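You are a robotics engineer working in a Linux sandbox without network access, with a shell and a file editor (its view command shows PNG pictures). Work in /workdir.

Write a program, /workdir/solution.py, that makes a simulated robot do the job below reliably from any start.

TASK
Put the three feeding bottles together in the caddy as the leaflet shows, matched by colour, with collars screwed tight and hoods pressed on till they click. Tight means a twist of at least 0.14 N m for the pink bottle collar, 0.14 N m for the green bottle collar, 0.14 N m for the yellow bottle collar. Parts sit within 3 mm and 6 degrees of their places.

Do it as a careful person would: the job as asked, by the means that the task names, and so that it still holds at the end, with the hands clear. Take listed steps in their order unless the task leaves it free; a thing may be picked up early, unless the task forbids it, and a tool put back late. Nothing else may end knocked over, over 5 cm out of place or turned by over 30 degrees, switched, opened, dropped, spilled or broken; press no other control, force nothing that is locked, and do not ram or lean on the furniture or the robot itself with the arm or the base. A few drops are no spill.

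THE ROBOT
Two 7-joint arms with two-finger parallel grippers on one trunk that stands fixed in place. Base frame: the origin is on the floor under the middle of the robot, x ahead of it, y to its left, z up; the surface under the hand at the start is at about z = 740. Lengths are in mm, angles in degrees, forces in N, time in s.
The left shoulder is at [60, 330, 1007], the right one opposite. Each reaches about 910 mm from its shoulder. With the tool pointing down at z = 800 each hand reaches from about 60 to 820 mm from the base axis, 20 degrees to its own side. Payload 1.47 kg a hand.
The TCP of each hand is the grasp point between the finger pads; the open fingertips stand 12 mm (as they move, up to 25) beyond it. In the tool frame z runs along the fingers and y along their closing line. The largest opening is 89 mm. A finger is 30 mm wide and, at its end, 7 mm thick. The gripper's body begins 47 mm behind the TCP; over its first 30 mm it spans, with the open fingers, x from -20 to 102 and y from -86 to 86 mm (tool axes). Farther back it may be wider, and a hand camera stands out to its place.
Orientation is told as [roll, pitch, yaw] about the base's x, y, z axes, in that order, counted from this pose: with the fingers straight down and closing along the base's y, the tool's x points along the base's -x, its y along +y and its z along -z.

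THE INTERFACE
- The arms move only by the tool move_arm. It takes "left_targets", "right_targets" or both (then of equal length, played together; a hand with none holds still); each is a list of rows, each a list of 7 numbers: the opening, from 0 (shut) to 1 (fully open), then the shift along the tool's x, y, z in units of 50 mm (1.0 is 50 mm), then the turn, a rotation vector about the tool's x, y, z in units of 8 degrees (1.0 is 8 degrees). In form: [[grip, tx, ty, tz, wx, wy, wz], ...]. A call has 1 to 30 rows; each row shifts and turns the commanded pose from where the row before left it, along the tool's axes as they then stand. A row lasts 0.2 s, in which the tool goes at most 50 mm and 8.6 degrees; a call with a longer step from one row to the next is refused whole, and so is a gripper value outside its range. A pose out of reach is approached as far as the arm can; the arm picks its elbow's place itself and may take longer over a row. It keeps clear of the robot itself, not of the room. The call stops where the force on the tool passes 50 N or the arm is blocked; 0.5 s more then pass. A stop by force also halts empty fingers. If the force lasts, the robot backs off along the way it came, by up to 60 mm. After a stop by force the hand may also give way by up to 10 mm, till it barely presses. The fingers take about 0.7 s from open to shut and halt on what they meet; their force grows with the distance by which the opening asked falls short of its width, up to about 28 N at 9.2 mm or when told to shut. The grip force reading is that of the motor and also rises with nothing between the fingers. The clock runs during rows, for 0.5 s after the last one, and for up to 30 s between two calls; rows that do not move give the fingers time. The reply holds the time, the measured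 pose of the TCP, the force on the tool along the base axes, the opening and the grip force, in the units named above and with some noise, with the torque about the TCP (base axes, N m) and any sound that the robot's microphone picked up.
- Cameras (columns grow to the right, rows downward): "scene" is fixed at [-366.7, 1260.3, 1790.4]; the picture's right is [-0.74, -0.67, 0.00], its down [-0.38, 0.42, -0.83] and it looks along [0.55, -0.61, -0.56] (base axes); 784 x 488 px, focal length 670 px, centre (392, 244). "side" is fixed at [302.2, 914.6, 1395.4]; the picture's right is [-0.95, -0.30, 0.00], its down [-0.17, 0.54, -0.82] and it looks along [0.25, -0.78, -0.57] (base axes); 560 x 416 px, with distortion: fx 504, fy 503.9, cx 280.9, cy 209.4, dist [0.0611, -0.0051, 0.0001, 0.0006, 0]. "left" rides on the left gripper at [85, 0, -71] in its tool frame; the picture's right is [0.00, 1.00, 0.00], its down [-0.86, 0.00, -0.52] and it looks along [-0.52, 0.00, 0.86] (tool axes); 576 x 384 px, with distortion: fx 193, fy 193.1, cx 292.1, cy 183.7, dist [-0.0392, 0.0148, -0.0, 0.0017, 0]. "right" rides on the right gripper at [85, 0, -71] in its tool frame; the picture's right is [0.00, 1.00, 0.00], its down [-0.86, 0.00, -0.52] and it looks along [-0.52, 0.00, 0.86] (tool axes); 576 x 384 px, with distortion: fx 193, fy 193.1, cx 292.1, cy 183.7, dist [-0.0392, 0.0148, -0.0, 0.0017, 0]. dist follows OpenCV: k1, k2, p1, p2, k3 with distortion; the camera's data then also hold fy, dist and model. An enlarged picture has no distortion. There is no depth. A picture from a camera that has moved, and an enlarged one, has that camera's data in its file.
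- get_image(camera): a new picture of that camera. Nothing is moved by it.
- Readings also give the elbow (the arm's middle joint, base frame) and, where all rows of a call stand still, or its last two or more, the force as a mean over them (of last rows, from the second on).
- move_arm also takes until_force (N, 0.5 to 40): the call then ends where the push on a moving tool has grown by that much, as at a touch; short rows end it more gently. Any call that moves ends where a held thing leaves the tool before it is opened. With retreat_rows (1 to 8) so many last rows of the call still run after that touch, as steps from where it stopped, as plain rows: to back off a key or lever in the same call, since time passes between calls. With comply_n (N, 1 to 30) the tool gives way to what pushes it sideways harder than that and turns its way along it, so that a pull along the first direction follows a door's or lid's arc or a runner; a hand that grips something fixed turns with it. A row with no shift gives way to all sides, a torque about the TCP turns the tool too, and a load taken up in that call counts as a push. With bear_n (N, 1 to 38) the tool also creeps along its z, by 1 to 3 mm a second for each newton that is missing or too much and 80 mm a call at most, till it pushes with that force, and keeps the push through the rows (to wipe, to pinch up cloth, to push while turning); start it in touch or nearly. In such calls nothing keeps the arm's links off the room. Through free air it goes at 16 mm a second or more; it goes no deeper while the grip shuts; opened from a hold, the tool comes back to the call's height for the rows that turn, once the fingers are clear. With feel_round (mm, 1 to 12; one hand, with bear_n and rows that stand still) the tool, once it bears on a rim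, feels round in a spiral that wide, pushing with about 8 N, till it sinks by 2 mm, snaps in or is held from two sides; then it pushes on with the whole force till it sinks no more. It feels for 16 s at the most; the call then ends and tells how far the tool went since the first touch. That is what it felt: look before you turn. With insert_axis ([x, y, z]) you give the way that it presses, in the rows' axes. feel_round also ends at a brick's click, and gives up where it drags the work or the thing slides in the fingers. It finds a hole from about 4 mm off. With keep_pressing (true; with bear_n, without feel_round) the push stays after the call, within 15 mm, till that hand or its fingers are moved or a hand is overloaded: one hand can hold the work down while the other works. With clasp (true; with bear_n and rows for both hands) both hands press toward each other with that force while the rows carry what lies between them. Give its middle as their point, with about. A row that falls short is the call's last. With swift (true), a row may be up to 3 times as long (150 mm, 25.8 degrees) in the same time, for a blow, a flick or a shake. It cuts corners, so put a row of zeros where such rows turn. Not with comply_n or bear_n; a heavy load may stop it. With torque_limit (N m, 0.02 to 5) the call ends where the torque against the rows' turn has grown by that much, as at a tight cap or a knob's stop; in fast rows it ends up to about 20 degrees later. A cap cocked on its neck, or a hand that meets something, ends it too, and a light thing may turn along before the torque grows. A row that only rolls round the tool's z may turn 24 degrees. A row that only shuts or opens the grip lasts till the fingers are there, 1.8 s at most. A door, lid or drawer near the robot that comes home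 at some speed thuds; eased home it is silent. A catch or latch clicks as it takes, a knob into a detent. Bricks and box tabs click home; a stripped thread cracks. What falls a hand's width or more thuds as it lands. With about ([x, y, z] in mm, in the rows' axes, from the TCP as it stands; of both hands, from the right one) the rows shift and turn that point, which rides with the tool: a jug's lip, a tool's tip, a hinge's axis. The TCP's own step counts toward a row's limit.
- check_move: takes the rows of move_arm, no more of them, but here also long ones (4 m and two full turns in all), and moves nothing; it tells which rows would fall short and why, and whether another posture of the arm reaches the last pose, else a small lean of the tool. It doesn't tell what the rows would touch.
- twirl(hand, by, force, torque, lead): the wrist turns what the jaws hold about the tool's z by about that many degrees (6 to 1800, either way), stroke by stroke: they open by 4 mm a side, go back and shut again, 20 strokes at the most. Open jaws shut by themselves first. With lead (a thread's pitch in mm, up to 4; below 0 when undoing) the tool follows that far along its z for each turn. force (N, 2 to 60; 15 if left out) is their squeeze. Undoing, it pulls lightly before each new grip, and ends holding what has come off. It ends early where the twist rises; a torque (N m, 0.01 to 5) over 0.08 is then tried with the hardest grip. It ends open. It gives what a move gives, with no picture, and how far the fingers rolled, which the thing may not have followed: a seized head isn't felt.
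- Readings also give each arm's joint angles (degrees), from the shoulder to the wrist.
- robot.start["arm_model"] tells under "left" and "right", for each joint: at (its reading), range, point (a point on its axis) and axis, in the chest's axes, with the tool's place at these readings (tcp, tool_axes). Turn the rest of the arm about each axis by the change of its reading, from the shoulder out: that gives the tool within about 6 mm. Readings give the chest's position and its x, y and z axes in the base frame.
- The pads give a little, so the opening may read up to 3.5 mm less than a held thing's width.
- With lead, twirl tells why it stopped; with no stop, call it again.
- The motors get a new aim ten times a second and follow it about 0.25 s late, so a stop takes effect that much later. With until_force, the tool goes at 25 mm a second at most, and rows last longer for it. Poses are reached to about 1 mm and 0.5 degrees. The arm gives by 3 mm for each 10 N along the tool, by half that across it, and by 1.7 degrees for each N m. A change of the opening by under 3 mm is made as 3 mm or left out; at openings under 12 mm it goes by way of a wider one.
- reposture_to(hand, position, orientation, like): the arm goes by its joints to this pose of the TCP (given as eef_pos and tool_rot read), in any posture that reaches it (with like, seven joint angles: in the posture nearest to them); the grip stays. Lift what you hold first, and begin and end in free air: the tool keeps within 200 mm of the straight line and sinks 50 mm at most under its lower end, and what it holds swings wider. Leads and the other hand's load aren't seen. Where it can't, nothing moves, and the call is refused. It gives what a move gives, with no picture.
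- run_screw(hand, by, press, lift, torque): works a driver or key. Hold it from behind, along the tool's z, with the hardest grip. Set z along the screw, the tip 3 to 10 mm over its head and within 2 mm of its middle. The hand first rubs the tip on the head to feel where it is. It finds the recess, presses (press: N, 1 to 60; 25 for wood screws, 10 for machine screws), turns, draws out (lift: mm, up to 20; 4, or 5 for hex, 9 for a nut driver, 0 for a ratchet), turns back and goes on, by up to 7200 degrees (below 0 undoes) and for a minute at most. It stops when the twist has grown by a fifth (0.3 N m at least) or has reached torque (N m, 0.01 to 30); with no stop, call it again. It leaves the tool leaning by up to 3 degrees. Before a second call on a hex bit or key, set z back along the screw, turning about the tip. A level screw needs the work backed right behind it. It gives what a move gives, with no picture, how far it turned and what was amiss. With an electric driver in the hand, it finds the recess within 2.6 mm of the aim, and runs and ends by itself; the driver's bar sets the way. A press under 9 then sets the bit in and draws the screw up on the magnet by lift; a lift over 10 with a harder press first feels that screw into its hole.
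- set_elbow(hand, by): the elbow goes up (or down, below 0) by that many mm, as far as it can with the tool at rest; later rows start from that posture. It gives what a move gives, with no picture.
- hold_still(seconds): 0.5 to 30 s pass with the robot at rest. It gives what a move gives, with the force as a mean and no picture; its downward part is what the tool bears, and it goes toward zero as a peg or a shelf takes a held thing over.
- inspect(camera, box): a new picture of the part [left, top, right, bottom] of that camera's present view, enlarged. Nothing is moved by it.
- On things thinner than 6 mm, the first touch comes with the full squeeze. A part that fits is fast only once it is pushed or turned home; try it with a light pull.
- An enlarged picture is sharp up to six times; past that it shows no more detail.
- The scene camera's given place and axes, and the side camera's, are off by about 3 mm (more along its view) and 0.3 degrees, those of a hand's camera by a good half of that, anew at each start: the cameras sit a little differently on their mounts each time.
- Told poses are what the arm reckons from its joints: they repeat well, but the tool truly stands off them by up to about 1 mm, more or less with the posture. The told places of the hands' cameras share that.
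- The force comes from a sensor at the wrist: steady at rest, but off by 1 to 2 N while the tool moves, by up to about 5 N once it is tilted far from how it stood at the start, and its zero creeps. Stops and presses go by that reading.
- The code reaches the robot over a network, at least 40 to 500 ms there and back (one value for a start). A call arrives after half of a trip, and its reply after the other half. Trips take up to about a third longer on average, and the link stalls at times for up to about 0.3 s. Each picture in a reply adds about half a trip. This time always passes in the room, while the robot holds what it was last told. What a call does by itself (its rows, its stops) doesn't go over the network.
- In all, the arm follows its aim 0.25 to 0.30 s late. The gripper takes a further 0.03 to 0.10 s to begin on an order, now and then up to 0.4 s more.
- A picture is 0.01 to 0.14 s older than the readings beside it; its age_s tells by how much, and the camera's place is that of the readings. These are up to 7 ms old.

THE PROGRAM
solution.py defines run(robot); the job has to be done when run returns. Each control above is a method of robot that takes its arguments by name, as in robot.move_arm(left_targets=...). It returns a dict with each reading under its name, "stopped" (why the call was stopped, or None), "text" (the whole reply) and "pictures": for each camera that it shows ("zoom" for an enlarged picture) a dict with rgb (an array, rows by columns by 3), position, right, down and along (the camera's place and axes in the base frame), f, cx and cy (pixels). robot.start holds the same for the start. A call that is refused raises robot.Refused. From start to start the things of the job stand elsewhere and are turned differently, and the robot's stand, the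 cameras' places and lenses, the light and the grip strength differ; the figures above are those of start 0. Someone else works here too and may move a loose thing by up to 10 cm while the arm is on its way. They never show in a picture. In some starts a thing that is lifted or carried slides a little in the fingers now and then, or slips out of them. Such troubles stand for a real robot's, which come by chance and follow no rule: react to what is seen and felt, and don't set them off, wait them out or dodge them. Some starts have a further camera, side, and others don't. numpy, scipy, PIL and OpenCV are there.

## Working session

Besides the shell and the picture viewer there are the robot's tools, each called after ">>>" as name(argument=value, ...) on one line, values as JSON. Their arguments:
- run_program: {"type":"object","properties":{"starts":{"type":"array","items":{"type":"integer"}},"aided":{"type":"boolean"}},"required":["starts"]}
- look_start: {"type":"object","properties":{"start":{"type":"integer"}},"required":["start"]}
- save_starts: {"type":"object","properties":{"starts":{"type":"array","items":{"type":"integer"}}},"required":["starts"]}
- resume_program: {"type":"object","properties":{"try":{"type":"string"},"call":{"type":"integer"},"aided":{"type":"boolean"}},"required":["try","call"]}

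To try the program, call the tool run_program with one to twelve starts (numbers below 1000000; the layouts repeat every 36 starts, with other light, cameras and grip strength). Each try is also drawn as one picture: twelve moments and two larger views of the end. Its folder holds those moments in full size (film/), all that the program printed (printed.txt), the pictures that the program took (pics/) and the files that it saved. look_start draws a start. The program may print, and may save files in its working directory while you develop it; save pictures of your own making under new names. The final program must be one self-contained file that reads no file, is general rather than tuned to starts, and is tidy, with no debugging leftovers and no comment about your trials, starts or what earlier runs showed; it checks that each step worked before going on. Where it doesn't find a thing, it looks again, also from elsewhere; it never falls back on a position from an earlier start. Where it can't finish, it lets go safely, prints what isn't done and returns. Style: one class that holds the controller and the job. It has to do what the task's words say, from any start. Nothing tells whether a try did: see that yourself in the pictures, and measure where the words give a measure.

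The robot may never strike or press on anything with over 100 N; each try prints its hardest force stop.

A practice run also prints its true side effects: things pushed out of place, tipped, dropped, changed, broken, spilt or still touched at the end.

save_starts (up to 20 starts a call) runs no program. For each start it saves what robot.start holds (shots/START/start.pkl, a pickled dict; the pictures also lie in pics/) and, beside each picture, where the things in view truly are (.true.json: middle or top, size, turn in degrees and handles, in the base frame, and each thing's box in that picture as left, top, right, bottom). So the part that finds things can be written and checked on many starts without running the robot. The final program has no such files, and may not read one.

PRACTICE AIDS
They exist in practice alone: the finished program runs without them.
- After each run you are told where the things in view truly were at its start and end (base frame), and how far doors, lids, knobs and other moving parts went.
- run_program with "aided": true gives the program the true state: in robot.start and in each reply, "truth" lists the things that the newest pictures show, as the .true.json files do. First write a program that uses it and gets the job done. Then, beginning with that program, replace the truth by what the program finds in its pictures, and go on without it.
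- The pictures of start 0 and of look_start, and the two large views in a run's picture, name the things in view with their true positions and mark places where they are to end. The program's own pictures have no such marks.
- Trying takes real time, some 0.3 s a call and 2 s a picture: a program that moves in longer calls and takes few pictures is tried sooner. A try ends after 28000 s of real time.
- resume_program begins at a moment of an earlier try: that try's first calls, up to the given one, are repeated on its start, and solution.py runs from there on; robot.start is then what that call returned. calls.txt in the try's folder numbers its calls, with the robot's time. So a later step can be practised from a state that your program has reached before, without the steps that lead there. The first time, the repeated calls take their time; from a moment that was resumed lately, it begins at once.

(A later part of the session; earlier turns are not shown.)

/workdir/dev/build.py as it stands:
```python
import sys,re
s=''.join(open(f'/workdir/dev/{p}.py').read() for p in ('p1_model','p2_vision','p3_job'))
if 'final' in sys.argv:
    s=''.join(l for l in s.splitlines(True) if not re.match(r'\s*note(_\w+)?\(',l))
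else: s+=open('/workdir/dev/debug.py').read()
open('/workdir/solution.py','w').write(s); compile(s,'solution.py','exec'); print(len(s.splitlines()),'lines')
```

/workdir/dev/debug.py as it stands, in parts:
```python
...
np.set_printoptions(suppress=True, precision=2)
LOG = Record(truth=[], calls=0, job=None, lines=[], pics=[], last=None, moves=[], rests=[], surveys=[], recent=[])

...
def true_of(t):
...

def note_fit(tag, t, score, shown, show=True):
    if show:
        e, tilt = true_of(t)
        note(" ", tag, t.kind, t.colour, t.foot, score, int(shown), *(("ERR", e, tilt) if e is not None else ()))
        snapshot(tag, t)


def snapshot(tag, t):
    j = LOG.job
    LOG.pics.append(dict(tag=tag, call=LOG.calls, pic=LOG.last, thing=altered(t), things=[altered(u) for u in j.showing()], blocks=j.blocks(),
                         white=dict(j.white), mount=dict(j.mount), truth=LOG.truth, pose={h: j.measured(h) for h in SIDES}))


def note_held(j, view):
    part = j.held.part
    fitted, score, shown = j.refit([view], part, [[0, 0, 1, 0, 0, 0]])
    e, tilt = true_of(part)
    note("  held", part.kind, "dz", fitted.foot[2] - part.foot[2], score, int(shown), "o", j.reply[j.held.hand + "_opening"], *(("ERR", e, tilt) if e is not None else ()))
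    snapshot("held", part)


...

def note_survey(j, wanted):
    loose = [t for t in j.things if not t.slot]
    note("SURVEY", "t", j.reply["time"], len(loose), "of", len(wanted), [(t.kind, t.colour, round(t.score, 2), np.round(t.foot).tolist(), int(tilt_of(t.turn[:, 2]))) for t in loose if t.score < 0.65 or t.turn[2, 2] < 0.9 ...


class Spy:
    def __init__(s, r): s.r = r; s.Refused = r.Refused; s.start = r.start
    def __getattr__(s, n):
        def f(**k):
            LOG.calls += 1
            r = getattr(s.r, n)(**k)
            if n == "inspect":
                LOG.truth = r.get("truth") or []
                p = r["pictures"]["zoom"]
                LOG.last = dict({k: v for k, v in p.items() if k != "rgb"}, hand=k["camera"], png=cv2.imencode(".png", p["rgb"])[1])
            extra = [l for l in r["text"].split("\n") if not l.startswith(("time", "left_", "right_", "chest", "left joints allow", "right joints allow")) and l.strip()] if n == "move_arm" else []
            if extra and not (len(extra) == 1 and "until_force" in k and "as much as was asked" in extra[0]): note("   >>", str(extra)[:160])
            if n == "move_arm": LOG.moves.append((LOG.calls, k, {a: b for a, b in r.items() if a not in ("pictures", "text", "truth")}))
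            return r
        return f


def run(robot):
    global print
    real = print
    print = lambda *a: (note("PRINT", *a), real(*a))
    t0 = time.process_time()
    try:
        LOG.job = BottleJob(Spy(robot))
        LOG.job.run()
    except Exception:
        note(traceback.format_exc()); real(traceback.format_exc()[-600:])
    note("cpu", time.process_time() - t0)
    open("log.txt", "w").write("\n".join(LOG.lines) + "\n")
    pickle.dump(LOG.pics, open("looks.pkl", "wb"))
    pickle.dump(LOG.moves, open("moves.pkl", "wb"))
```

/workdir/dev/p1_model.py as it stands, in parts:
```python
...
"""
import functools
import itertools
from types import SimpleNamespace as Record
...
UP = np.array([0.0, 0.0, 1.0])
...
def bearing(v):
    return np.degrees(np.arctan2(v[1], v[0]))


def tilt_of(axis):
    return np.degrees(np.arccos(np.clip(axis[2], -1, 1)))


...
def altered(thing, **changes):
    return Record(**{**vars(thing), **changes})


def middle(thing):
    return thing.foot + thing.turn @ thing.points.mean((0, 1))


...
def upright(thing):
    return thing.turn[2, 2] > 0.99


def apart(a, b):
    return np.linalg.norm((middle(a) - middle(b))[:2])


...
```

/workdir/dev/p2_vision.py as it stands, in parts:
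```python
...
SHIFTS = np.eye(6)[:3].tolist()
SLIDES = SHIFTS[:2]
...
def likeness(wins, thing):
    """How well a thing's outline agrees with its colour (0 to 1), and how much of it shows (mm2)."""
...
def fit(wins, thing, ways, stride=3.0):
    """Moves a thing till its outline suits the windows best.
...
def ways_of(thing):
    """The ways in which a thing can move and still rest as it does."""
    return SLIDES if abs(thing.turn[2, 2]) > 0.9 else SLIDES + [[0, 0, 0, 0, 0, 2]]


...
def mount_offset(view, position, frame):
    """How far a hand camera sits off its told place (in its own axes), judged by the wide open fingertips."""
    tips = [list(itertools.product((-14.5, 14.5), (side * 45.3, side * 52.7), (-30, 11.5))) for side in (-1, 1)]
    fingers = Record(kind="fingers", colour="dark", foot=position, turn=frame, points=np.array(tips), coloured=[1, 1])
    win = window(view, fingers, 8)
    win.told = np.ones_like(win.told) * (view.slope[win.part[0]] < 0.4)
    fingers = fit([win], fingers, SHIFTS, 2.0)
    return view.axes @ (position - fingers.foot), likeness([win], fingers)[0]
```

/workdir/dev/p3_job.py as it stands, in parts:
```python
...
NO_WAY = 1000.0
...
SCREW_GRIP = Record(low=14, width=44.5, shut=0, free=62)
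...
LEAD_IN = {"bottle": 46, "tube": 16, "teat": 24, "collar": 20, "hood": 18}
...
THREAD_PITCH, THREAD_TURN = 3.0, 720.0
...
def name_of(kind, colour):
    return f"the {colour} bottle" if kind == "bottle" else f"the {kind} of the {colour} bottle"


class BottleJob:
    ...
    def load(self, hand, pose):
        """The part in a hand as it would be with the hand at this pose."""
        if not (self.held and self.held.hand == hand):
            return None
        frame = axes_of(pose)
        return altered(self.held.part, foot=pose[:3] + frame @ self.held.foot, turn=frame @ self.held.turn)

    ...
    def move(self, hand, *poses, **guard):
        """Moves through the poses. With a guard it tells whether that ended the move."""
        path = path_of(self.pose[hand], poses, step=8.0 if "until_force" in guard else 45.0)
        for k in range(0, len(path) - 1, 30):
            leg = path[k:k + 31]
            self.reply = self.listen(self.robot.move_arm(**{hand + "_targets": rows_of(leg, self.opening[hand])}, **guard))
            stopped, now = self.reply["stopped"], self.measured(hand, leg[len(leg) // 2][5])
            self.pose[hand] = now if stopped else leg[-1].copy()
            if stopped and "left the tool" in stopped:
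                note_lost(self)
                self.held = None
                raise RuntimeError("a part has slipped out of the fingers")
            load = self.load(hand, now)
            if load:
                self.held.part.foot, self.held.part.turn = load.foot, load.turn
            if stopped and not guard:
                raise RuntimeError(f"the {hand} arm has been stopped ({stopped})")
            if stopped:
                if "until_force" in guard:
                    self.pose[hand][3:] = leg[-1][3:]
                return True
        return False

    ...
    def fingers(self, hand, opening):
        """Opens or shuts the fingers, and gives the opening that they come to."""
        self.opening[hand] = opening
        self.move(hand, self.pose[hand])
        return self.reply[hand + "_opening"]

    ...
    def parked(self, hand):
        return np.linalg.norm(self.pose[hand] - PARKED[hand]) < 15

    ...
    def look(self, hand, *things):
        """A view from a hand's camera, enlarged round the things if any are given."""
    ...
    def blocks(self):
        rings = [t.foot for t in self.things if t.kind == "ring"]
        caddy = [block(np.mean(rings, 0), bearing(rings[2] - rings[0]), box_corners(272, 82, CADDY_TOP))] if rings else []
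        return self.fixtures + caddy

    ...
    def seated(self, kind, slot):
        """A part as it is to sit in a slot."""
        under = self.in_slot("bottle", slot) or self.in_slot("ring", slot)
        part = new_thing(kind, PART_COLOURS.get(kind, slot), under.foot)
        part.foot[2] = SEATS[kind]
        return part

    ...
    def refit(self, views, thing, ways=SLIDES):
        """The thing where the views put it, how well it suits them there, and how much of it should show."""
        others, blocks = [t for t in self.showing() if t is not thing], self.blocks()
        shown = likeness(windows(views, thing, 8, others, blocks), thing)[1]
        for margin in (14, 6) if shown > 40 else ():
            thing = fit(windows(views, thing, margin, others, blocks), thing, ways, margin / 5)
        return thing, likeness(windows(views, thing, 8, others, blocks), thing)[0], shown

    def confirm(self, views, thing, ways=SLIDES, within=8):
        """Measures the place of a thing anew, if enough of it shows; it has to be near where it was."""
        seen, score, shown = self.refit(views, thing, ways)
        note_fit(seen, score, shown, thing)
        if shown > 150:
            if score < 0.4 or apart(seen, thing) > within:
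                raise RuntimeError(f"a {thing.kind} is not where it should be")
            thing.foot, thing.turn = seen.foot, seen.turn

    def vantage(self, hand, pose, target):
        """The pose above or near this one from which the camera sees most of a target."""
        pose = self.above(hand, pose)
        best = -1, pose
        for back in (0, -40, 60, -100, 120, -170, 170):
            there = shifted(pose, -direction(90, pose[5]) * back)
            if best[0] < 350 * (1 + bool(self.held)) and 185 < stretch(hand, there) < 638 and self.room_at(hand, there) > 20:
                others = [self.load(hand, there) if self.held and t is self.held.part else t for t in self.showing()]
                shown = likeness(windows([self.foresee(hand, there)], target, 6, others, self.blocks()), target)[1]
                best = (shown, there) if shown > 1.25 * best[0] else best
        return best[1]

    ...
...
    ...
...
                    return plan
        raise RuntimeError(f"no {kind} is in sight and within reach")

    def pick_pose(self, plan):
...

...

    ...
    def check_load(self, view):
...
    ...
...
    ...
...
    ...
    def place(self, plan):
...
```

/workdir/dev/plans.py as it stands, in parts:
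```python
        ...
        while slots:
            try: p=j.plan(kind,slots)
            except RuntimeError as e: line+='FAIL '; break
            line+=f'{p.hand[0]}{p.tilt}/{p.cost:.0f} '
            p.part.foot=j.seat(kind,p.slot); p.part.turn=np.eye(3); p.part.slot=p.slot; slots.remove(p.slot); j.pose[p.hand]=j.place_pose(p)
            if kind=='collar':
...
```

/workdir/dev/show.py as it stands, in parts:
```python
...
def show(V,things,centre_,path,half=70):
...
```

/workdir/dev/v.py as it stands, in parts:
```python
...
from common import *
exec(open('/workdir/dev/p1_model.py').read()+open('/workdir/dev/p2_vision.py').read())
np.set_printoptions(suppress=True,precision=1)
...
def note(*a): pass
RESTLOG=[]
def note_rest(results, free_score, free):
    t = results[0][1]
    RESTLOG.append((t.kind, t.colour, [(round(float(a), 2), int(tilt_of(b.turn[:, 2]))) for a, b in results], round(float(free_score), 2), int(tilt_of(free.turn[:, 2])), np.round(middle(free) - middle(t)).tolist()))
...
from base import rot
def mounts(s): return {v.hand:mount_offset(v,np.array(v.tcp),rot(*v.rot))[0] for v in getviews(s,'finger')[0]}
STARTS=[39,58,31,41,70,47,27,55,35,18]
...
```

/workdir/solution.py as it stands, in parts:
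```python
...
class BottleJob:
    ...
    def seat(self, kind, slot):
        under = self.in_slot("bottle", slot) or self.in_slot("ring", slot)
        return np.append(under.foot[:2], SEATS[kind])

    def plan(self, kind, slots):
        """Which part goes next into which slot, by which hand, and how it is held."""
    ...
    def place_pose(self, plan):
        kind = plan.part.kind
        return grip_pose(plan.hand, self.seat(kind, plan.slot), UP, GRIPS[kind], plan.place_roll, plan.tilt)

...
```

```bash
            note_pictures(hand, pictures)
            self.park(hand)
        return views

    def follow_caddy(self, views):
        rings = find_rings(views)
        if not rings:
            raise RuntimeError("the caddy is not in sight")
        for ring in rings:
            known = self.in_slot("ring", ring.slot)
            if not known:
                self.things.append(ring)
            elif apart(known, ring) > 6:
                for thing in self.things:
                    if thing.slot == ring.slot:
                        thing.foot[:2] = ring.foot[:2]

    def survey(self):
        """Finds the caddy and the loose parts, and checks what has been put into the caddy."""
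        views = self.overview()
        self.fixtures = max(self.fixtures, find_fixtures(views), key=len)
        self.things = [t for t in self.things if t.slot]
        self.follow_caddy(views)
        missing = {slot: [kind for kind in STEPS if not self.in_slot(kind, slot)] for slot in COLOURS}
        wanted = [(kind, PART_COLOURS.get(kind, slot)) for slot in COLOURS for kind in missing[slot]]
        hints = [self.seated(kinds[0], slot) for slot, kinds in missing.items() if kinds]
        self.things += search(views, wanted, hints, self.showing(), self.blocks())
        note_survey(self, wanted)
        for slot in COLOURS:
            parts = [self.in_slot(kind, slot) for kind in STEPS if kind not in missing[slot]]
            if parts:
                with self.unseat_on_setback(parts[-1]):
                    self.confirm(views, altered_view(parts[-1]), within=10)

    def review(self, hand, part):
        """Checks from above a part that it and its neighbours still stand where they were."""
        self.confirm([self.look(hand, part)], part, ways_of(part), within=15)
        view = self.look(hand)
        for thing in self.things:
            if not thing.slot and 0 < apart(thing, part) < 200:
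                _, score, shown = self.refit([view], thing)
                if score < 0.25 and shown > 400:
                    raise RuntimeError(f"a {thing.kind} is no longer where it was")

    # ------------------------------------------------------------ planning

    def surroundings(self, thing):
        """What a hand has to keep clear of while it works on this thing."""
        slot = self.slot_under(thing)
        others = [t for t in self.things if t is not thing and t.kind != "ring" and not (slot and self.slot_under(t) == slot)]
        return Record(posts=[post for t in others for post in posts_of(t)], blocks=self.blocks(), ceiling=self.ceiling())

    def picks(self, part):
        tilts = {sign * tilt for tilt in TILTS if tilt <= GRIPS[part.kind].tilt for sign in (1, 1 if upright(part) else -1)}
        return best_grips(part, tilts, self.surroundings(part))

    def new_plan(self, part, goal, slot, hold, pick, put):
        """A way to bring a part to a goal. What has been tried before costs more, so that tries differ."""
        return Record(part=part, goal=goal, slot=slot, hand=hold[0], tilt=hold[1], pick_roll=pick[1], put_roll=put[1],
                      cost=pick[0] + put[0] + 5 * self.tries[part.kind, slot, hold])

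    def plans_to_seat(self, parts, slots):
        """Plans that bring one of the parts straight to its slot and leave a way for the others."""
        picks = [self.picks(part) if upright(part) or part.kind in ("bottle", "tube") else {} for part in parts]
        plans = {}
        for slot in slots:
            goal = self.seated(parts[0].kind, slot)
            puts = best_grips(goal, {tilt for grips in picks for _, tilt in grips if abs(tilt) < 85}, self.surroundings(goal))
            in_the_way = [t for t in self.things if not t.slot and self.slot_under(t) == slot]
            for k, part in enumerate(parts):
                if part.colour == goal.colour and all(t is part for t in in_the_way):
                    plans[k, slot] = [self.new_plan(part, goal, slot, hold, pick, puts[hold])
                                      for hold, pick in picks[k].items() if hold in puts]
        matchings = ([plans[pair] for pair in zip(order, slots) if plans.get(pair)]
                     for order in itertools.permutations(range(len(COLOURS)), len(slots)))
        return sum(min(matchings, key=lambda m: sum(min(plan.cost for plan in pair) - NO_WAY for pair in m)), [])

    def plans_to_table(self, part):
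        """Plans that set a part down on a free spot, upright if it can be done, to be taken anew from there."""
        around, plans = self.surroundings(part), []
        spots = {hand: free_spots(hand, around) for hand in SIDES}
        for (hand, tilt), pick in self.picks(part).items():
            for spot, (slant, extra), turn in itertools.product(spots[hand], SLANTS[part.kind].items(), range(0, 360, 45)):
                heading = bearing(spot - SHOULDERS[hand]) + turn
                goal = new_thing(part.kind, part.colour, spot, slant, heading)
                goal.foot[:2] += (spot - middle(goal))[:2]
                extra += 10 * abs(direction(90, turn)[0]) * (slant > 60)  # what lies crosswise is easiest to take
                put = min((grip_cost(hand, goal, GRIPS[part.kind], roll, tilt, around) + extra, roll) for roll in (heading, heading + 180))
                plans.append(self.new_plan(part, goal, None, (hand, tilt), pick, put))
        return plans

    def plans(self, kind, slots):
        """Lists of plans, the most direct first; the last ones clear away what is next to a part or over a slot."""
        parts = [t for t in self.things if t.kind == kind and not t.slot]
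        if parts:
            yield self.plans_to_seat(parts, slots)
            for part in sorted(parts, key=upright):
                yield self.plans_to_table(part)
            for thing in self.things:
                if not thing.slot and thing.kind != kind and (self.slot_under(thing) or min(apart(thing, t) for t in parts) < 110):
                    yield self.plans_to_table(thing)

    def choose(self, kind, slots):
        for plans in self.plans(kind, slots):
            for plan in sorted(plans, key=lambda plan: plan.cost)[:25]:
                if plan.cost < NO_WAY and self.within_reach(plan):
                    self.tries[plan.part.kind, plan.slot, (plan.hand, plan.tilt)] += 1
                    return plan
        raise RuntimeError(f"no {kind} is in sight and within reach")

    def pick_pose(self, plan):
        return grip_pose(plan.hand, plan.part, GRIPS[plan.part.kind], plan.pick_roll, plan.tilt)

    def put_pose(self, plan):
        return grip_pose(plan.hand, plan.goal, GRIPS[plan.part.kind], plan.put_roll, plan.tilt)

    def within_reach(self, plan):
        """Asks the robot whether the arm can follow the whole way."""
        hand, pick, put = plan.hand, self.pick_pose(plan), self.put_pose(plan)
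        over_pick, over_put = raised(hand, pick, self.ceiling(), plan.part), raised(hand, put, self.ceiling(), plan.goal)
        rows = rows_of(path_of(self.pose[hand], [over_pick, pick, over_pick, over_put, put], 150, 45), WIDE_OPEN)
        verdict = self.robot.check_move(**{hand + "_targets": rows[:30]})["text"]
        note_check(plan, verdict)
        return "fall short" not in verdict

    # ------------------------------------------------------------ handling

    def pick(self, plan):
        hand, part, grip = plan.hand, plan.part, GRIPS[plan.part.kind]
        self.opening[hand] = grip.free
        self.travel(hand, self.vantage(hand, self.pick_pose(plan), part))
        self.review(hand, part)
        goal = self.pick_pose(plan)
        height = max(post[3] for post in posts_of(part)) + 35 - goal[2]
        self.move(hand, shifted(goal, UP * (self.pose[hand][2] - goal[2])), shifted(goal, UP * height))
        if self.lower(hand, height, 6) and self.pose[hand][2] > goal[2] + 4:
            raise RuntimeError(f"the fingers have met something beside a {part.kind}")
        self.settle(hand)
        self.confirm([self.look(hand, part)], part)
        off = (self.pick_pose(plan) - self.pose[hand])[:3]
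        if np.linalg.norm(off) > 1.2:
            self.nudge(hand, off)
        width = self.fingers(hand, grip.shut)
        note("width", width, self.reply[hand + "_grasp_force"], off)
        if abs(width - grip.width) > 4:
            raise RuntimeError(f"the fingers have not got the {part.kind}")
        now = self.measured(hand)
        frame = axes_of(now)
        self.held = Record(hand=hand, part=part, foot=frame.T @ (part.foot - now[:3]) * [1, 0, 1],
                           turn=frame_of(unit(frame.T @ part.turn[:, 2] * [1, 0, 1])),
                           origin=self.pose[hand].copy(), stood=upright(part))
        self.rise(hand)

    def check_load(self, view):
        """Checks that the part is in the fingers, and follows it where it has slid or turned in them."""
        held, part = self.held, self.held.part
        now = self.measured(held.hand)
        frame = axes_of(now)
        ways = SHIFTS[2:] if held.stood else [[*frame[:, 0], 0, 0, 0], [*frame[:, 2], 0, 0, 0], [0, 0, 0, *frame[:, 1] * 2]]
        before = likeness(windows([view], part, 8), part)[0]
        seen, score, shown = self.refit([view], part, ways)
        note_held(self, seen, before, score, shown)
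        if abs(self.reply[held.hand + "_opening"] - GRIPS[part.kind].width) > 4 or (shown > 300 and score < 0.3):
            raise RuntimeError(f"the {part.kind} is no longer right in the fingers")
        moved = part.foot[2] - seen.foot[2] > 3 if held.stood else score > before + 0.08
        if shown > 200 and score > 0.5 and moved:
            held.foot, held.turn = frame.T @ (seen.foot - now[:3]), frame.T @ seen.turn
            part.foot, part.turn = seen.foot, seen.turn

    def release(self):
        hand, grip = self.held.hand, GRIPS[self.held.part.kind]
        self.held = None
        self.fingers(hand, grip.free)
        self.rise(hand)

    def put_down(self, pose):
        """Sets the held part on the table with the hand at about this pose."""
        hand = self.held.hand
        self.travel(hand, pose)
        self.move(hand, shifted(pose, UP * 30))
        self.lower(hand, 40, 3)
        self.release()

    def line_up(self, hand, foot):
        """Brings the held part upright, and its foot to a place."""
        part, pose = self.held.part, self.pose[hand]
        if tilt_of(part.turn[:, 2]) > 1.5:
            pose = pose_from(pose[:3], frame_of(part.turn[:, 2]).T @ axes_of(pose), pose[5])
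        self.move(hand, shifted(pose, (foot - self.load(hand, pose).foot) * [1, 1, 0]))
        for _ in range(3):
            if np.linalg.norm(foot - part.foot) > 0.5:
                self.nudge(hand, foot - part.foot)

    def feel_in(self, hand, seat):
        """Lowers the held part onto its seat; where it meets a rim, it is tried a little to each side."""
        part = self.held.part
        offsets = [np.zeros(3)] + [direction(90, a) * r for r, n in ((1.5, 6), (3.0, 9)) for a in np.arange(0, 360, 360 / n)]
        for offset in offsets:
            if offset.any():
                self.nudge(hand, UP * 2)
                self.nudge(hand, (seat + offset - part.foot) * [1, 1, 0])
            touched = self.lower(hand, part.foot[2] - seat[2] + 9, 4)
            note("touch", touched, part.foot - seat, self.reply[hand + "_force"])
            if not touched:
                break
            if part.foot[2] - seat[2] < CAUGHT[part.kind]:
                return
        raise RuntimeError(f"the {part.kind} does not go in")

    @contextlib.contextmanager
    def unseat_on_setback(self, part):
        """A part that fails a check counts as loose again, so that it is looked for and set in anew."""
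        try:
            yield
        except RuntimeError:
            self.done.discard((part.kind, part.slot))
            part.slot = None
            raise

    def place(self, plan):
        hand, part, slot, kind = plan.hand, plan.part, plan.slot, plan.part.kind
        target = self.in_slot({"bottle": "ring", "teat": "tube", "hood": "collar"}.get(kind, "bottle"), slot)
        self.travel(hand, self.vantage(hand, self.put_pose(plan), target))
        view = self.look(hand, target, part)
        self.check_load(view)
        self.confirm([view], target)
        seat = np.append(target.foot[:2], SEATS[kind])
        self.clicked = False
        self.line_up(hand, seat + UP * LEAD_IN[kind])
        self.check_load(self.look(hand, part))
        self.line_up(hand, np.append(seat[:2], part.foot[2]))
        self.feel_in(hand, seat)
        self.release()
        part.foot, part.turn, part.slot = seat, np.eye(3), slot
        if kind == "tube":  # its stem and plug are now inside the bottle
            part.points, part.coloured = part.points[2:], part.coloured[2:]
        with self.unseat_on_setback(part):
            self.confirm([self.look(hand, part)], altered_view(part), within=5)

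    def work_pose(self, thing, grip, span=0):
        """The hand, tilt and range of rolls (high to low) with which to work on a thing in the caddy."""
        around, options = self.surroundings(thing), []
        for hand, tilt in itertools.product(SIDES, TILTS[:7]):
            costs = roll_costs(hand, thing, grip, tilt, around, False)
            best = min(costs, key=costs.get)
            runs = (list(run) for _, run in itertools.groupby(sorted(costs), lambda roll: costs[roll] < costs[best] + 14))
            run = next(run for run in runs if best in run) if span else [best]
            cost = costs[best] + 0.5 * max(0, span - np.ptp(run)) + 3 * self.parked(hand) + 5 * self.tries[grip.low, thing.slot, hand, tilt]
            options.append((cost, hand, tilt, run[-1], run[0]))
        cost, hand, tilt, first, last = min(options)
        if cost > NO_WAY:
            raise RuntimeError(f"{name_of(thing.kind, thing.slot)} is out of reach")
        self.tries[grip.low, thing.slot, hand, tilt] += 1
        return hand, tilt, first, last

    def go_to_work(self, hand, thing, pose):
        """Goes above a thing in the caddy and measures its place from there."""
        self.opening[hand] = SCREW_GRIP.free
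        self.travel(hand, pose)
        self.confirm([self.look(hand, thing)], thing)

    def bear_down(self, hand, push, zero):
        """Presses straight down with a force, giving way to what pushes sideways."""
        for _ in range(5):
            force = self.force(hand, zero)
            if abs(force[2] - push) < 3 and np.hypot(*force[:2]) < 5:
                return
            self.nudge(hand, np.append(force[:2] * GIVE_SIDEWAYS, max((force[2] - push) * GIVE_DOWN, -14)))
        if self.force(hand, zero)[2] < push - 6:
            raise RuntimeError("the fingers slide off the work")

    def stroke(self, hand, collar, tilt, last):
        """Turns a collar as far as the arm goes, and tells whether it has got tight.

        The push keeps the bottle from turning along. The twist has to be reached twice under the full push."""
        slot, zero, stops = collar.slot, self.free_force(hand), 0
        if abs(self.fingers(hand, 0) - SCREW_GRIP.width) > 3:
            raise RuntimeError(f"the fingers have not got {name_of('collar', slot)}")
        while self.pose[hand][5] > last + 2 and stops < 2:
            firm = stops or self.turned[slot] > THREAD_TURN - 60
            self.bear_down(hand, (28 if self.turned[slot] < THREAD_TURN + 150 else 36) if firm else 14, zero)
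            roll = self.pose[hand][5]
            give = (self.pose[hand] - grip_pose(hand, collar, SCREW_GRIP, roll, tilt))[:3]
            angles = np.minimum(np.arange(1, 12) * (3 if firm else 7), roll - last)
            if not firm:
                angles = np.minimum(angles, THREAD_TURN - 55 - self.turned[slot])
            stopped = self.move(hand, *[shifted(grip_pose(hand, collar, SCREW_GRIP, roll - angle, tilt), give - UP * THREAD_PITCH * angle / 360)
                                        for angle in np.unique(angles)], torque_limit=TIGHT)
            stops = stops + 1 if stopped else 0
            self.turned[slot] += roll - self.pose[hand][5]
            collar.foot[2] = SEATS["collar"] - THREAD_PITCH * min(self.turned[slot], THREAD_TURN) / 360
            note("   turn", self.turned[slot], stopped, self.force(hand, zero), give, self.measured(hand)[2] - grip_pose(hand, collar, SCREW_GRIP, self.pose[hand][5], tilt)[2])
        self.move(hand, grip_pose(hand, collar, SCREW_GRIP, self.pose[hand][5], tilt))
        self.fingers(hand, SCREW_GRIP.free)
        return stops == 2

    def screw(self, slot):
        collar = self.in_slot("collar", slot)
        hand, tilt, first, last = self.work_pose(collar, SCREW_GRIP, span=120)
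        note("screw", hand, tilt, first, last)

        def at(roll):
            return grip_pose(hand, collar, SCREW_GRIP, roll, tilt)

        self.go_to_work(hand, collar, at((first + last) / 2))
        self.move(hand, shifted(at((first + last) / 2), UP * 25))
        self.lower(hand, 24, 6)
        for _ in range(int(2 * THREAD_TURN / (first - last + 1))):
            roll = self.pose[hand][5]
            self.move(hand, *map(at, np.linspace(roll, first, 2 + int(abs(first - roll) / 7.5))), at(first))
            self.settle(hand)
            self.move(hand, at(first))
            if self.stroke(hand, collar, tilt, last):
                return self.rise(hand)
        raise RuntimeError(f"{name_of('collar', slot)} does not get tight")

    def press(self, slot):
        """Presses a hood with the shut fingertips till it clicks."""
        hood = self.in_slot("hood", slot)
        hand, tilt, roll, _ = self.work_pose(hood, PRESS_GRIP)
        self.go_to_work(hand, hood, grip_pose(hand, hood, PRESS_GRIP, roll, tilt))
        self.fingers(hand, 0)
        rest = shifted(grip_pose(hand, hood, PRESS_GRIP, roll, tilt), UP * 12)
        self.move(hand, rest)
        zero = self.free_force(hand)
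        self.lower(hand, 22, 4)
        note("hood top", hand, tilt, self.measured(hand)[:3] - rest[:3] + UP * 12, self.clicked)
        for _ in range(16):
            force = self.force(hand, zero)
            note("   press", force, self.measured(hand)[:3] - rest[:3] + UP * 12, self.clicked)
            if self.clicked or force[2] > 42:
                break
            self.nudge(hand, np.append(force[:2] * GIVE_SIDEWAYS, -min(5.0, (45 - force[2]) * GIVE_DOWN)))
        self.move(hand, rest)
        self.rise(hand)
        with self.unseat_on_setback(hood):
            if not self.clicked:
                raise RuntimeError(f"{name_of('hood', slot)} does not click")
        hood.foot[2] -= 1

    def recover(self):
        """After a setback: puts back what a hand still holds, and takes the hands up."""
        if self.held:
            self.put_down(self.held.origin)
        for hand in SIDES:
            if self.opening[hand] < 40:
                self.fingers(hand, 70)
            self.rise(hand)

    # ------------------------------------------------------------ the job

    def undone(self):
        return [(kind, slot) for kind in STEPS for slot in COLOURS if (kind, slot) not in self.done]

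    def work(self):
        """Goes through the leaflet's steps, till all is done or a part has been set down to be taken anew."""
        while self.undone():
            kind = self.undone()[0][0]
            slots = [slot for step, slot in self.undone() if step == kind]
            slot = next((slot for slot in slots if self.in_slot(kind, slot)), None)
            if not slot:
                plan = self.choose(kind, slots)
                note_plan(self, plan)
                self.pick(plan)
                if not plan.slot:
                    return self.put_down(self.put_pose(plan))
                self.place(plan)
                slot = plan.slot
            if kind == "collar":
                self.screw(slot)
            if kind == "hood":
                self.press(slot)
            self.done.add((kind, slot))

    def run(self):
        setbacks = most_done = 0
        while setbacks < PATIENCE:
            try:
                self.recover()
                self.survey()
                if not self.undone():
                    break
                self.work()
            except (RuntimeError, self.robot.Refused) as setback:
                print("Setback:", setback)
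            setbacks = 0 if len(self.done) > most_done else setbacks + 1
            most_done = max(most_done, len(self.done))
        try:
            self.recover()
            for hand in sorted(SIDES, key=self.parked):
                self.park(hand)
        except (RuntimeError, self.robot.Refused) as setback:
            print("The hands are not clear:", setback)
        left = [name_of(*step) for step in self.undone()]
        print("Not done: " + ", ".join(left) if left else "All three bottles are put together.")


def run(robot):
    BottleJob(robot).run()
EOF
```

```text
(no output)
```

```bash
cd /workdir && python - <<'EOF'
import pickle,collections,re,glob
C=collections.Counter()
for f in glob.glob('runs/01[5-9]*/moves.pkl'):
    for n,k,r in pickle.load(open(f,'rb')):
        if r.get('stopped'): C[re.sub(r'[-\d.]+','#',r['stopped'])]+=1
for k,v in C.items(): print(v,k)
print({k:type(v) for k,v in r.items()})
EOF
ls runs/016_start1 runs/016_start1/pics | head -30; python --version
```

```text
3 stopped in row # (left hand): the held thing left the tool; the commanded pose is now the measured one
11 stopped in row # (left hand): the force on the tool changed by as much as was asked; the commanded pose now lies on the row's line, as far along as the tool got
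13 stopped in row # (right hand): the torque grew by the amount asked; the commanded pose is now the measured one
27 stopped in row # (right hand): the force on the tool changed by as much as was asked; the commanded pose now lies on the row's line, as far along as the tool got
5 stopped in row # (right hand): the held thing left the tool; the commanded pose is now the measured one
{'stopped': <class 'NoneType'>, 'time': <class 'float'>, 'left_eef_pos': <class 'list'>, 'left_tool_rot': <class 'list'>, 'left_force': <class 'list'>, 'left_moment': <class 'list'>, 'left_opening': <class 'float'>, 'left_grasp_force': <class 'float'>, 'left_joint angles': <class 'list'>, 'left_elbow': <class 'list'>, 'right_eef_pos': <class 'list'>, 'right_tool_rot': <class 'list'>, 'right_force': <class 'list'>, 'right_moment': <class 'list'>, 'right_opening': <class 'float'>, 'right_grasp_force': <class 'float'>, 'right_joint angles': <class 'list'>, 'right_elbow': <class 'list'>, "right joints allow a turn about the tool's z of": <class 'list'>, 'chest position': <class 'list'>, 'chest axes': <class 'list'>}
runs/016_start1:
calls.txt
film
film.png
log.txt
looks.pkl
moves.pkl
pics
printed.txt
solution.py

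runs/016_start1/pics:
000_left.json
000_left.png
000_right.json
000_right.png
000_scene.json
000_scene.png
000_side.json
000_side.png
006_zoom.json
006_zoom.png
008_zoom.json
008_zoom.png
011_zoom.json
011_zoom.png
013_zoom.json
013_zoom.png
014_zoom.json
014_zoom.png
Python 3.13.15
```

```bash
cd /workdir && python - <<'EOF'
s=open('dev/p3_job.py').read()
def rep(a,b,n=1):
    global s
    assert s.count(a)>=1,a
    s=s.replace(a,b,n)
rep('''            if stopped and not guard:
''','''            if stopped and "asked" not in stopped:
''')
a=s.index('    def confirm(self, views'); b=s.index('    def vantage')
s=s[:a]+'''    def sighting(self, views, thing, ways=SLIDES, within=8):
        """The thing where the views put it (where it was, if too little shows), or None if it is not near there."""
        seen, score, shown = self.refit(views, thing, ways)
        note_fit(seen, score, shown, thing)
        if shown < 150:
            return thing
        return seen if score > 0.4 and apart(seen, thing) < within else None

    def confirm(self, view, thing, ways=SLIDES, within=8):
        seen = self.sighting([view], thing, ways, within)
        if not seen:
            raise RuntimeError(f"a {thing.kind} is not where it was")
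        thing.foot, thing.turn = seen.foot, seen.turn

    def unseat(self, part, trouble):
        """A part that fails a check counts as loose again, so that it is looked for and set in anew."""
        slot, part.slot = part.slot, None
        self.done.discard((part.kind, slot))
        raise RuntimeError(f"{name_of(part.kind, slot)} {trouble}")

'''+s[b:]
rep('''            if parts:
                with self.unseat_on_setback(parts[-1]):
                    self.confirm(views, altered_view(parts[-1]), within=10)
''','''            if parts and not self.sighting(views, parts[-1], within=12):
                self.unseat(parts[-1], "is no longer in its place")
''')
rep('self.confirm([self.look(hand, part)], part, ways_of(part), within=15)','self.confirm(self.look(hand, part), part, ways_of(part), within=15)')
rep('self.confirm([self.look(hand, part)], part)','self.confirm(self.look(hand, part), part)')
rep('self.confirm([view], target)','self.confirm(view, target)')
rep('self.confirm([self.look(hand, thing)], thing)','self.confirm(self.look(hand, thing), thing)')
a=s.index('    @contextlib.contextmanager'); b=s.index('    def place(')
s=s[:a]+s[b:]
rep('''        with self.unseat_on_setback(part):
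            self.confirm([self.look(hand, part)], altered_view(part), within=5)
''','''        if not self.sighting([self.look(hand, part)], part, within=5):
            self.unseat(part, "does not sit right")
''')
rep('''        with self.unseat_on_setback(hood):
            if not self.clicked:
                raise RuntimeError(f"{name_of('hood', slot)} does not click")
''','''        if not self.clicked:
            self.unseat(hood, "does not click")
''')
rep('''        self.check_load(self.look(hand, part))
        self.line_up(hand, np.append(seat[:2], part.foot[2]))
''','''        if self.check_load(self.look(hand, part)):
            self.line_up(hand, seat + UP * LEAD_IN[kind])
''')
rep('''        """Checks that the part is in the fingers, and follows it where it has slid or turned in them."""''',
    '''        """Checks that the part is in the fingers; tells whether it has slid or turned in them, and follows that."""''')
rep('''        if shown > 200 and score > 0.5 and moved:
            held.foot, held.turn = frame.T @ (seen.foot - now[:3]), frame.T @ seen.turn
            part.foot, part.turn = seen.foot, seen.turn
''','''        if shown < 200 or score < 0.5 or not moved:
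            return False
        held.foot, held.turn = frame.T @ (seen.foot - now[:3]), frame.T @ seen.turn
        part.foot, part.turn = seen.foot, seen.turn
        return True
''')
rep('''        if abs(self.fingers(hand, 0) - SCREW_GRIP.width) > 3:
            raise''','''        if abs(self.fingers(hand, 0) - SCREW_GRIP.width) > 3:
            if not self.turned[slot]:
                self.unseat(collar, "does not sit right")
            raise''')
rep("The twist has to be reached twice under the full push.","The twist has to be reached twice in a row.")
rep('''        for _ in range(int(2 * THREAD_TURN / (first - last + 1))):
''','''        while self.turned[slot] < 2 * THREAD_TURN:
''')
rep('''        raise RuntimeError(f"{name_of('collar', slot)} does not get tight")
''','''        self.turned[slot] = 0.0
        self.unseat(collar, "does not get tight")
''')
rep('''            cost = costs[best] + 0.5 * max(0, span - np.ptp(run)) + 3 * self.parked(hand) + 5 * self.tries[grip.low, thing.slot, hand, tilt]
''','''            cost = (costs[best] + 0.5 * max(0, span - np.ptp(run)) + NO_WAY * (np.ptp(run) < span / 5)
                    + 3 * self.parked(hand) + 5 * self.tries[grip.low, thing.slot, hand, tilt])
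''')
rep("        if cost > NO_WAY:\n","        if cost >= NO_WAY:\n")
open('dev/p3_job.py','w').write(s)
s=open('dev/p2_vision.py').read()
rep('''    fingers = fit([win], fingers, SHIFTS, 2.0)
    return view.axes @ (position - fingers.foot), likeness([win], fingers)[0]''','''    return view.axes @ (position - fit([win], fingers, SHIFTS, 2.0).foot)''')
open('dev/p2_vision.py','w').write(s)
s=open('dev/p1_model.py').read()
rep('import functools\n','import collections\nimport contextlib\nimport functools\n')
open('dev/p1_model.py','w').write(s)
s=open('dev/debug.py').read()
a=s.index('def note_fit'); b=s.index('def snapshot')
s=s[:a]+'''def note_fit(t, score, shown, old):
    import sys
    f = sys._getframe(2)
    tag = (f.f_back if f.f_code.co_name == "confirm" else f).f_code.co_name
    e, tilt = true_of(t)
    note(" ", tag, t.kind, t.colour, t.foot, "d", apart(t, old), score, int(shown), *(("ERR", e, tilt) if e is not None else ()))
    if tag != "survey": snapshot(tag, t)


def note_check(plan, verdict):
    if "fall short" in verdict: note("check", plan.hand, plan.tilt, plan.cost, verdict[:160])


def note_plan(j, plan):
    note("PLAN", plan.part.kind, plan.part.colour, "->", plan.slot or (np.round(plan.goal.foot).tolist(), int(tilt_of(plan.goal.turn[:, 2]))), plan.hand, plan.tilt, plan.cost, plan.part.foot, int(tilt_of(plan.part.turn[:, 2])), j.pick_pose(plan)[3:], j.put_pose(plan)[3:], "t", j.reply["time"])


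def note_pictures(hand, pictures):
    LOG.recent = (LOG.recent if hand == "right" else []) + [dict({k: v for k, v in p.items() if k != "rgb"}, hand=hand, png=cv2.imencode(".png", p["rgb"])[1]) for p in pictures]


'''+s[b:]
a=s.index('def note_held'); b=s.index('def note_rest')
s=s[:a]+'''def note_held(j, seen, before, score, shown):
    part = j.held.part
    e, tilt = true_of(part)
    note("  held", part.kind, "d", middle(seen) - middle(part), "tilt", tilt_of(seen.turn[:, 2]), before, score, int(shown), "o", j.reply[j.held.hand + "_opening"], *(("ERR", e, tilt) if e is not None else ()))
    snapshot("held", part)


'''+s[b:]
a=s.index('def note_survey'); b=s.index('class Spy')
s=s[:a]+'''def note_survey(j, wanted):
    loose = [t for t in j.things if not t.slot]
    note("SURVEY", "t", j.reply["time"], len(loose), "of", len(wanted))
    for t, r in zip(loose, LOG.rests[-len(loose):]):
        e, tilt = true_of(t)
        if not upright(t) or t.foot[2] > 741 or r[2][0][0] < 0.65 or (e is not None and (np.linalg.norm(e) > 4 or tilt > 3)):
            note("     ", t.kind, t.colour, np.round(t.foot), "tilt", int(tilt_of(t.turn[:, 2])), "to", int(bearing(t.turn[:, 2])), r[2:5], *(("ERR", e, tilt) if e is not None else ()))
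    LOG.surveys.append(dict(call=LOG.calls, pics=LOG.recent, white=dict(j.white), mount=dict(j.mount), things=[altered(t) for t in j.things], blocks=j.blocks(), wanted=wanted, truth=LOG.seen))
    LOG.seen = []


'''+s[b:]
rep('''                LOG.truth = r.get("truth") or []
''','''                LOG.truth = r.get("truth") or []
                if k["box"] == [0, 0, 576, 384]:
                    LOG.seen = [u for u in LOG.seen if not any(u["name"] == w["name"] and np.linalg.norm(np.subtract(u["centre"], w["centre"])) < 5 for w in LOG.truth)] + LOG.truth
''')
rep("surveys=[], recent=[])","surveys=[], recent=[], seen=[])")
rep('''    loose = [t for t in j.things if not t.slot]
    note("SURVEY"''','''    loose = [t for t in j.things if not t.slot]
    LOG.truth = LOG.seen
    note("SURVEY"''')
rep('''def note_pictures(hand, pictures):
''','''def note_pictures(hand, pictures):
''')
rep('''    pickle.dump(LOG.moves''','''    pickle.dump(LOG.surveys, open("surveys.pkl", "wb"))
    pickle.dump(LOG.moves''')
rep('''            r = getattr(s.r, n)(**k)
''','''            if n == "inspect" and "overview" in [f.name for f in traceback.extract_stack(limit=4)] and LOG.stale: LOG.seen, LOG.stale = [], False
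            if n == "move_arm" and "until_force" in k: LOG.stale = True
            r = getattr(s.r, n)(**k)
''')
rep("seen=[])","seen=[], stale=True)")
rep('''"until_force" in k and "as much as was asked" in extra[0])''','''"asked" in extra[0])''')
open('dev/debug.py','w').write(s)
EOF
sed -i 's/mount_offset(v,np.array(v.tcp),rot(\*v.rot))\[0\]/mount_offset(v,np.array(v.tcp),rot(*v.rot))/' dev/v.py
python dev/build.py && python - <<'EOF'
s=open('/workdir/dev/plans.py').read()
s=s.replace("j.plan(kind,slots)","j.choose(kind,slots)").replace("p.part.foot=j.seat(kind,p.slot)","p.part.foot=j.seated(kind,p.slot).foot").replace("j.place_pose(p)","j.put_pose(p)")
s=s.replace("            line+=f'{p.hand[0]}","            if not p.slot: line+='TABLE '; break\n            line+=f'{p.hand[0]}")
open('/workdir/dev/plans.py','w').write(s)
EOF
(python dev/plans.py $(seq 0 17) > tmp/pl1.txt 2>&1 &); python dev/plans.py $(seq 18 35) > tmp/pl2.txt 2>&1; sleep 10; cat tmp/pl1.txt tmp/pl2.txt | cut -c1-230
```

```text
1428 lines
0: bot l0/2 l15/9 l22/12 tub l8/10 r22/11 l22/13 tea l0/0 l0/2 l30/15 col l0/1 (l0,300) l15/9 (l0,300) l22/12 (l30,120) hoo l0/0 l0/3 l22/12  11
1: bot l0/5 l8/5 l8/6 tub r0/0 l8/5 r22/13 tea r0/0 r8/4 l22/15 col r0/0 (r0,300) l0/0 (l0,300) r0/0 (r0,300) hoo l0/0 l0/0 l0/2  13
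2: bot l15/11 l22/15 l30/23 tub r0/1 l8/5 r38/23 tea r0/0 r15/11 l22/13 col r0/0 (l0,300) r15/11 (l8,180) l22/13 (l38,120) hoo l0/1 l8/4 l22/16  10
3: bot l0/4 l8/5 l22/18 tub r0/0 l15/8 r-30/29 tea r0/0 r0/0 r15/10 col r0/0 (l0,300) r0/0 (r0,300) r8/7 (l0,300) hoo l0/0 r0/1 l0/2  13
4: bot l15/10 l22/13 l22/13 tub r0/0 l0/0 l8/5 tea r0/0 l0/1 r38/19 col l0/0 (l0,300) r8/4 (l0,300) l8/5 (l0,300) hoo l0/0 l0/0 l0/0  13
5: bot l8/4 l8/8 l15/13 tub l0/1 l15/8 l22/12 tea l0/1 r8/4 r22/11 col l0/0 (l0,300) l0/0 (l0,300) l15/8 (l0,300) hoo l0/0 l0/0 l0/0  12
6: bot l0/0 l8/6 l22/11 tub l0/0 l0/0 l0/0 tea l0/0 r0/0 r15/10 col l0/0 (l0,300) r0/1 (l0,300) l15/8 (l0,300) hoo l0/0 l0/0 r0/7  14
7: bot l0/0 l0/0 l0/2 tub r0/0 l0/0 r8/7 tea r0/0 r0/0 l0/0 col r0/0 (l0,300) r0/1 (l0,300) l8/5 (r0,300) hoo r0/0 l0/0 l0/0  15
8: bot l0/3 l8/5 l22/13 tub r0/0 r30/19 r38/19 tea r0/0 l0/1 r15/9 col r0/0 (r0,300) r0/0 (l0,300) l15/8 (l15,120) hoo l0/0 l0/0 l15/8  12
9: bot l0/0 l0/0 l0/1 tub l0/0 r0/2 r15/8 tea r0/0 l8/7 l22/13 col r0/0 (r0,300) r0/0 (l0,300) r8/6 (l0,300) hoo l0/0 l0/0 l0/2  13
10: bot l0/4 l8/5 r8/9 tub l0/0 r0/0 r0/3 tea r0/0 r0/0 r8/7 col r0/0 (r0,300) r0/0 (r0,300) r0/0 (l0,300) hoo l0/0 l0/0 r8/5  14
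11: bot l15/10 l22/17 l55/40 tub l0/0 r22/11 l22/15 tea l0/0 l0/0 l15/9 col l0/0 (l0,300) l15/9 (l8,210) r22/15 (l0,300) hoo l0/0 l0/2 l22/15  11
12: bot l0/0 l0/0 l0/0 tub l0/0 l0/0 r0/0 tea r0/0 r8/4 r22/12 col l0/0 (l0,300) r0/0 (l0,300) l0/0 (r0,300) hoo l0/0 l0/2 l0/7  14
13: bot l0/0 l0/0 l0/0 tub r0/0 r0/0 l8/5 tea l0/0 l0/0 r0/1 col l0/0 (l0,300) l0/0 (l0,300) r0/1 (l0,300) hoo l0/1 l0/3 r8/6  15
14: bot l0/0 l0/0 l0/0 tub l0/0 r0/0 r0/2 tea l0/0 l0/3 r8/4 col l0/0 (l0,300) r0/0 (l0,300) r0/0 (r0,300) hoo l0/1 l0/2 l0/3  15
15: bot l0/0 l15/8 l15/10 tub l0/0 r0/0 r0/3 tea l0/0 l8/4 l8/6 col r0/0 (l0,300) l0/0 (l0,300) r0/2 (l0,300) hoo l0/0 l0/0 l0/1  14
16: bot l0/1 l0/1 l8/9 tub l0/0 l0/0 r0/0 tea r0/0 l0/1 r15/8 col l0/0 (l0,300) r0/2 (l0,300) l0/4 (l0,300) hoo l0/0 l0/0 l0/3  17
17: bot l0/3 l8/6 l8/7 tub r0/0 r0/0 r22/11 tea r0/0 r0/0 r15/10 col r0/0 (r0,300) r0/0 (r0,300) r8/4 (l0,300) hoo l0/0 l0/0 l8/4  15
18: bot l0/0 l0/1 l8/6 tub r0/0 r0/0 r0/0 tea l0/0 r0/0 l0/0 col r0/0 (r0,300) r0/2 (r0,300) l8/6 (l0,300) hoo r0/0 l0/0 r0/0  14
19: bot l8/4 r8/6 l22/16 tub r0/0 r8/8 l38/21 tea r0/0 r8/4 r30/18 col r0/0 (l0,300) r8/4 (r8,210) r22/13 (r38,120) hoo l0/0 l8/6 l30/15  11
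20: bot l0/0 l8/5 l22/17 tub r0/0 r0/0 l0/4 tea l0/0 r0/0 r15/8 col r0/0 (l0,300) r0/0 (r0,300) r0/2 (l0,300) hoo l0/0 l0/2 l8/6  14
21: bot l0/0 l8/4 l22/17 tub r0/0 r0/0 r0/1 tea r0/0 l0/0 r0/1 col r0/0 (r0,300) r0/0 (l0,300) r0/0 (r0,300) hoo l0/0 l0/0 l0/0  14
22: bot l0/0 l0/0 l0/0 tub r0/0 r0/0 l55/29 tea r0/0 r0/0 l0/0 col r0/0 (l0,300) r0/0 (r0,300) l22/12 (r0,300) hoo l0/0 l0/0 r8/4  17
23: bot l0/0 l0/0 l0/2 tub l0/0 r8/4 r8/4 tea r0/0 r0/0 r8/7 col r0/0 (r0,300) r0/0 (l0,300) r0/0 (l0,300) hoo l0/0 l0/0 r0/0  15
24: bot l0/0 l0/0 l0/3 tub r0/0 l0/0 r0/0 tea r0/0 r0/0 l0/0 col r0/0 (r0,300) r0/0 (r0,300) r0/7 (l0,300) hoo l0/0 l0/0 r8/6  15
25: bot l0/1 l22/11 r15/12 tub l0/0 r0/0 r22/11 tea l0/0 l0/1 r0/2 col r0/0 (r0,300) r0/0 (l0,300) l0/0 (l0,300) hoo l0/0 l0/0 l0/2  14
26: bot l0/1 l0/0 l0/0 tub r0/0 l0/0 r0/1 tea l0/0 l0/2 r8/4 col r0/0 (l0,300) l0/0 (l0,300) r0/3 (r0,300) hoo l0/0 l0/0 r0/0  15
27: bot l8/4 l22/18 l38/27 tub r0/4 r30/18 r46/25 tea r0/2 r15/8 l15/8 col r0/3 (r8,240) r15/8 (r15,120) r22/13 (l8,180) hoo l8/4 l22/14 l38/32  10
28: bot l15/10 l22/15 l30/24 tub l0/0 l0/2 l15/8 tea l0/1 r8/5 r38/22 col l0/3 (l0,300) r8/5 (r8,180) l8/6 (l0,300) hoo l0/0 l0/2 l8/6  11
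29: bot l0/0 l8/5 l8/6 tub r0/0 r15/9 r22/14 tea r0/0 r0/0 r8/9 col r0/0 (l0,300) r0/0 (r0,300) l8/5 (l8,150) hoo l0/0 l8/5 l8/6  13
30: bot l0/0 l8/9 l15/9 tub r0/0 l22/11 r30/15 tea r0/0 r0/0 l30/20 col r0/0 (l0,300) r0/4 (r0,300) r15/8 (l0,300) hoo l0/0 l0/0 l8/4  12
31: bot l0/0 l8/7 l30/15 tub r8/6 l15/8 r38/30 tea r0/0 r8/6 l15/10 col l0/0 (l0,300) l8/4 (l0,300) l8/4 (l0,300) hoo l0/0 l0/0 l0/1  13
32: bot l0/0 l0/1 l0/4 tub r0/0 r0/0 r0/0 tea r0/2 r8/4 r8/5 col r0/0 (l0,300) r0/2 (l0,300) r0/5 (r0,300) hoo l0/0 l0/0 l0/1  15
33: bot l0/4 l8/4 l15/10 tub r0/0 r0/0 r0/2 tea r0/0 r22/12 r22/12 col r0/0 (r0,300) r0/1 (l0,300) r0/4 (l0,300) hoo l0/0 l0/1 l0/4  14
34: bot l0/2 l8/6 l22/12 tub r0/0 r0/0 r0/2 tea r0/0 l0/0 r8/4 col r0/0 (l0,300) r0/0 (r0,300) r0/3 (l0,300) hoo l0/0 l0/0 l0/2  15
35: bot l0/0 l0/3 l8/11 tub l0/0 r15/8 l22/11 tea l0/0 l0/0 r0/2 col l0/0 (l0,300) l0/0 (l0,300) l0/0 (l0,300) hoo l0/0 l0/0 l0/3  15
```

```bash
cd /workdir && python dev/build.py
```

```text
1428 lines
```

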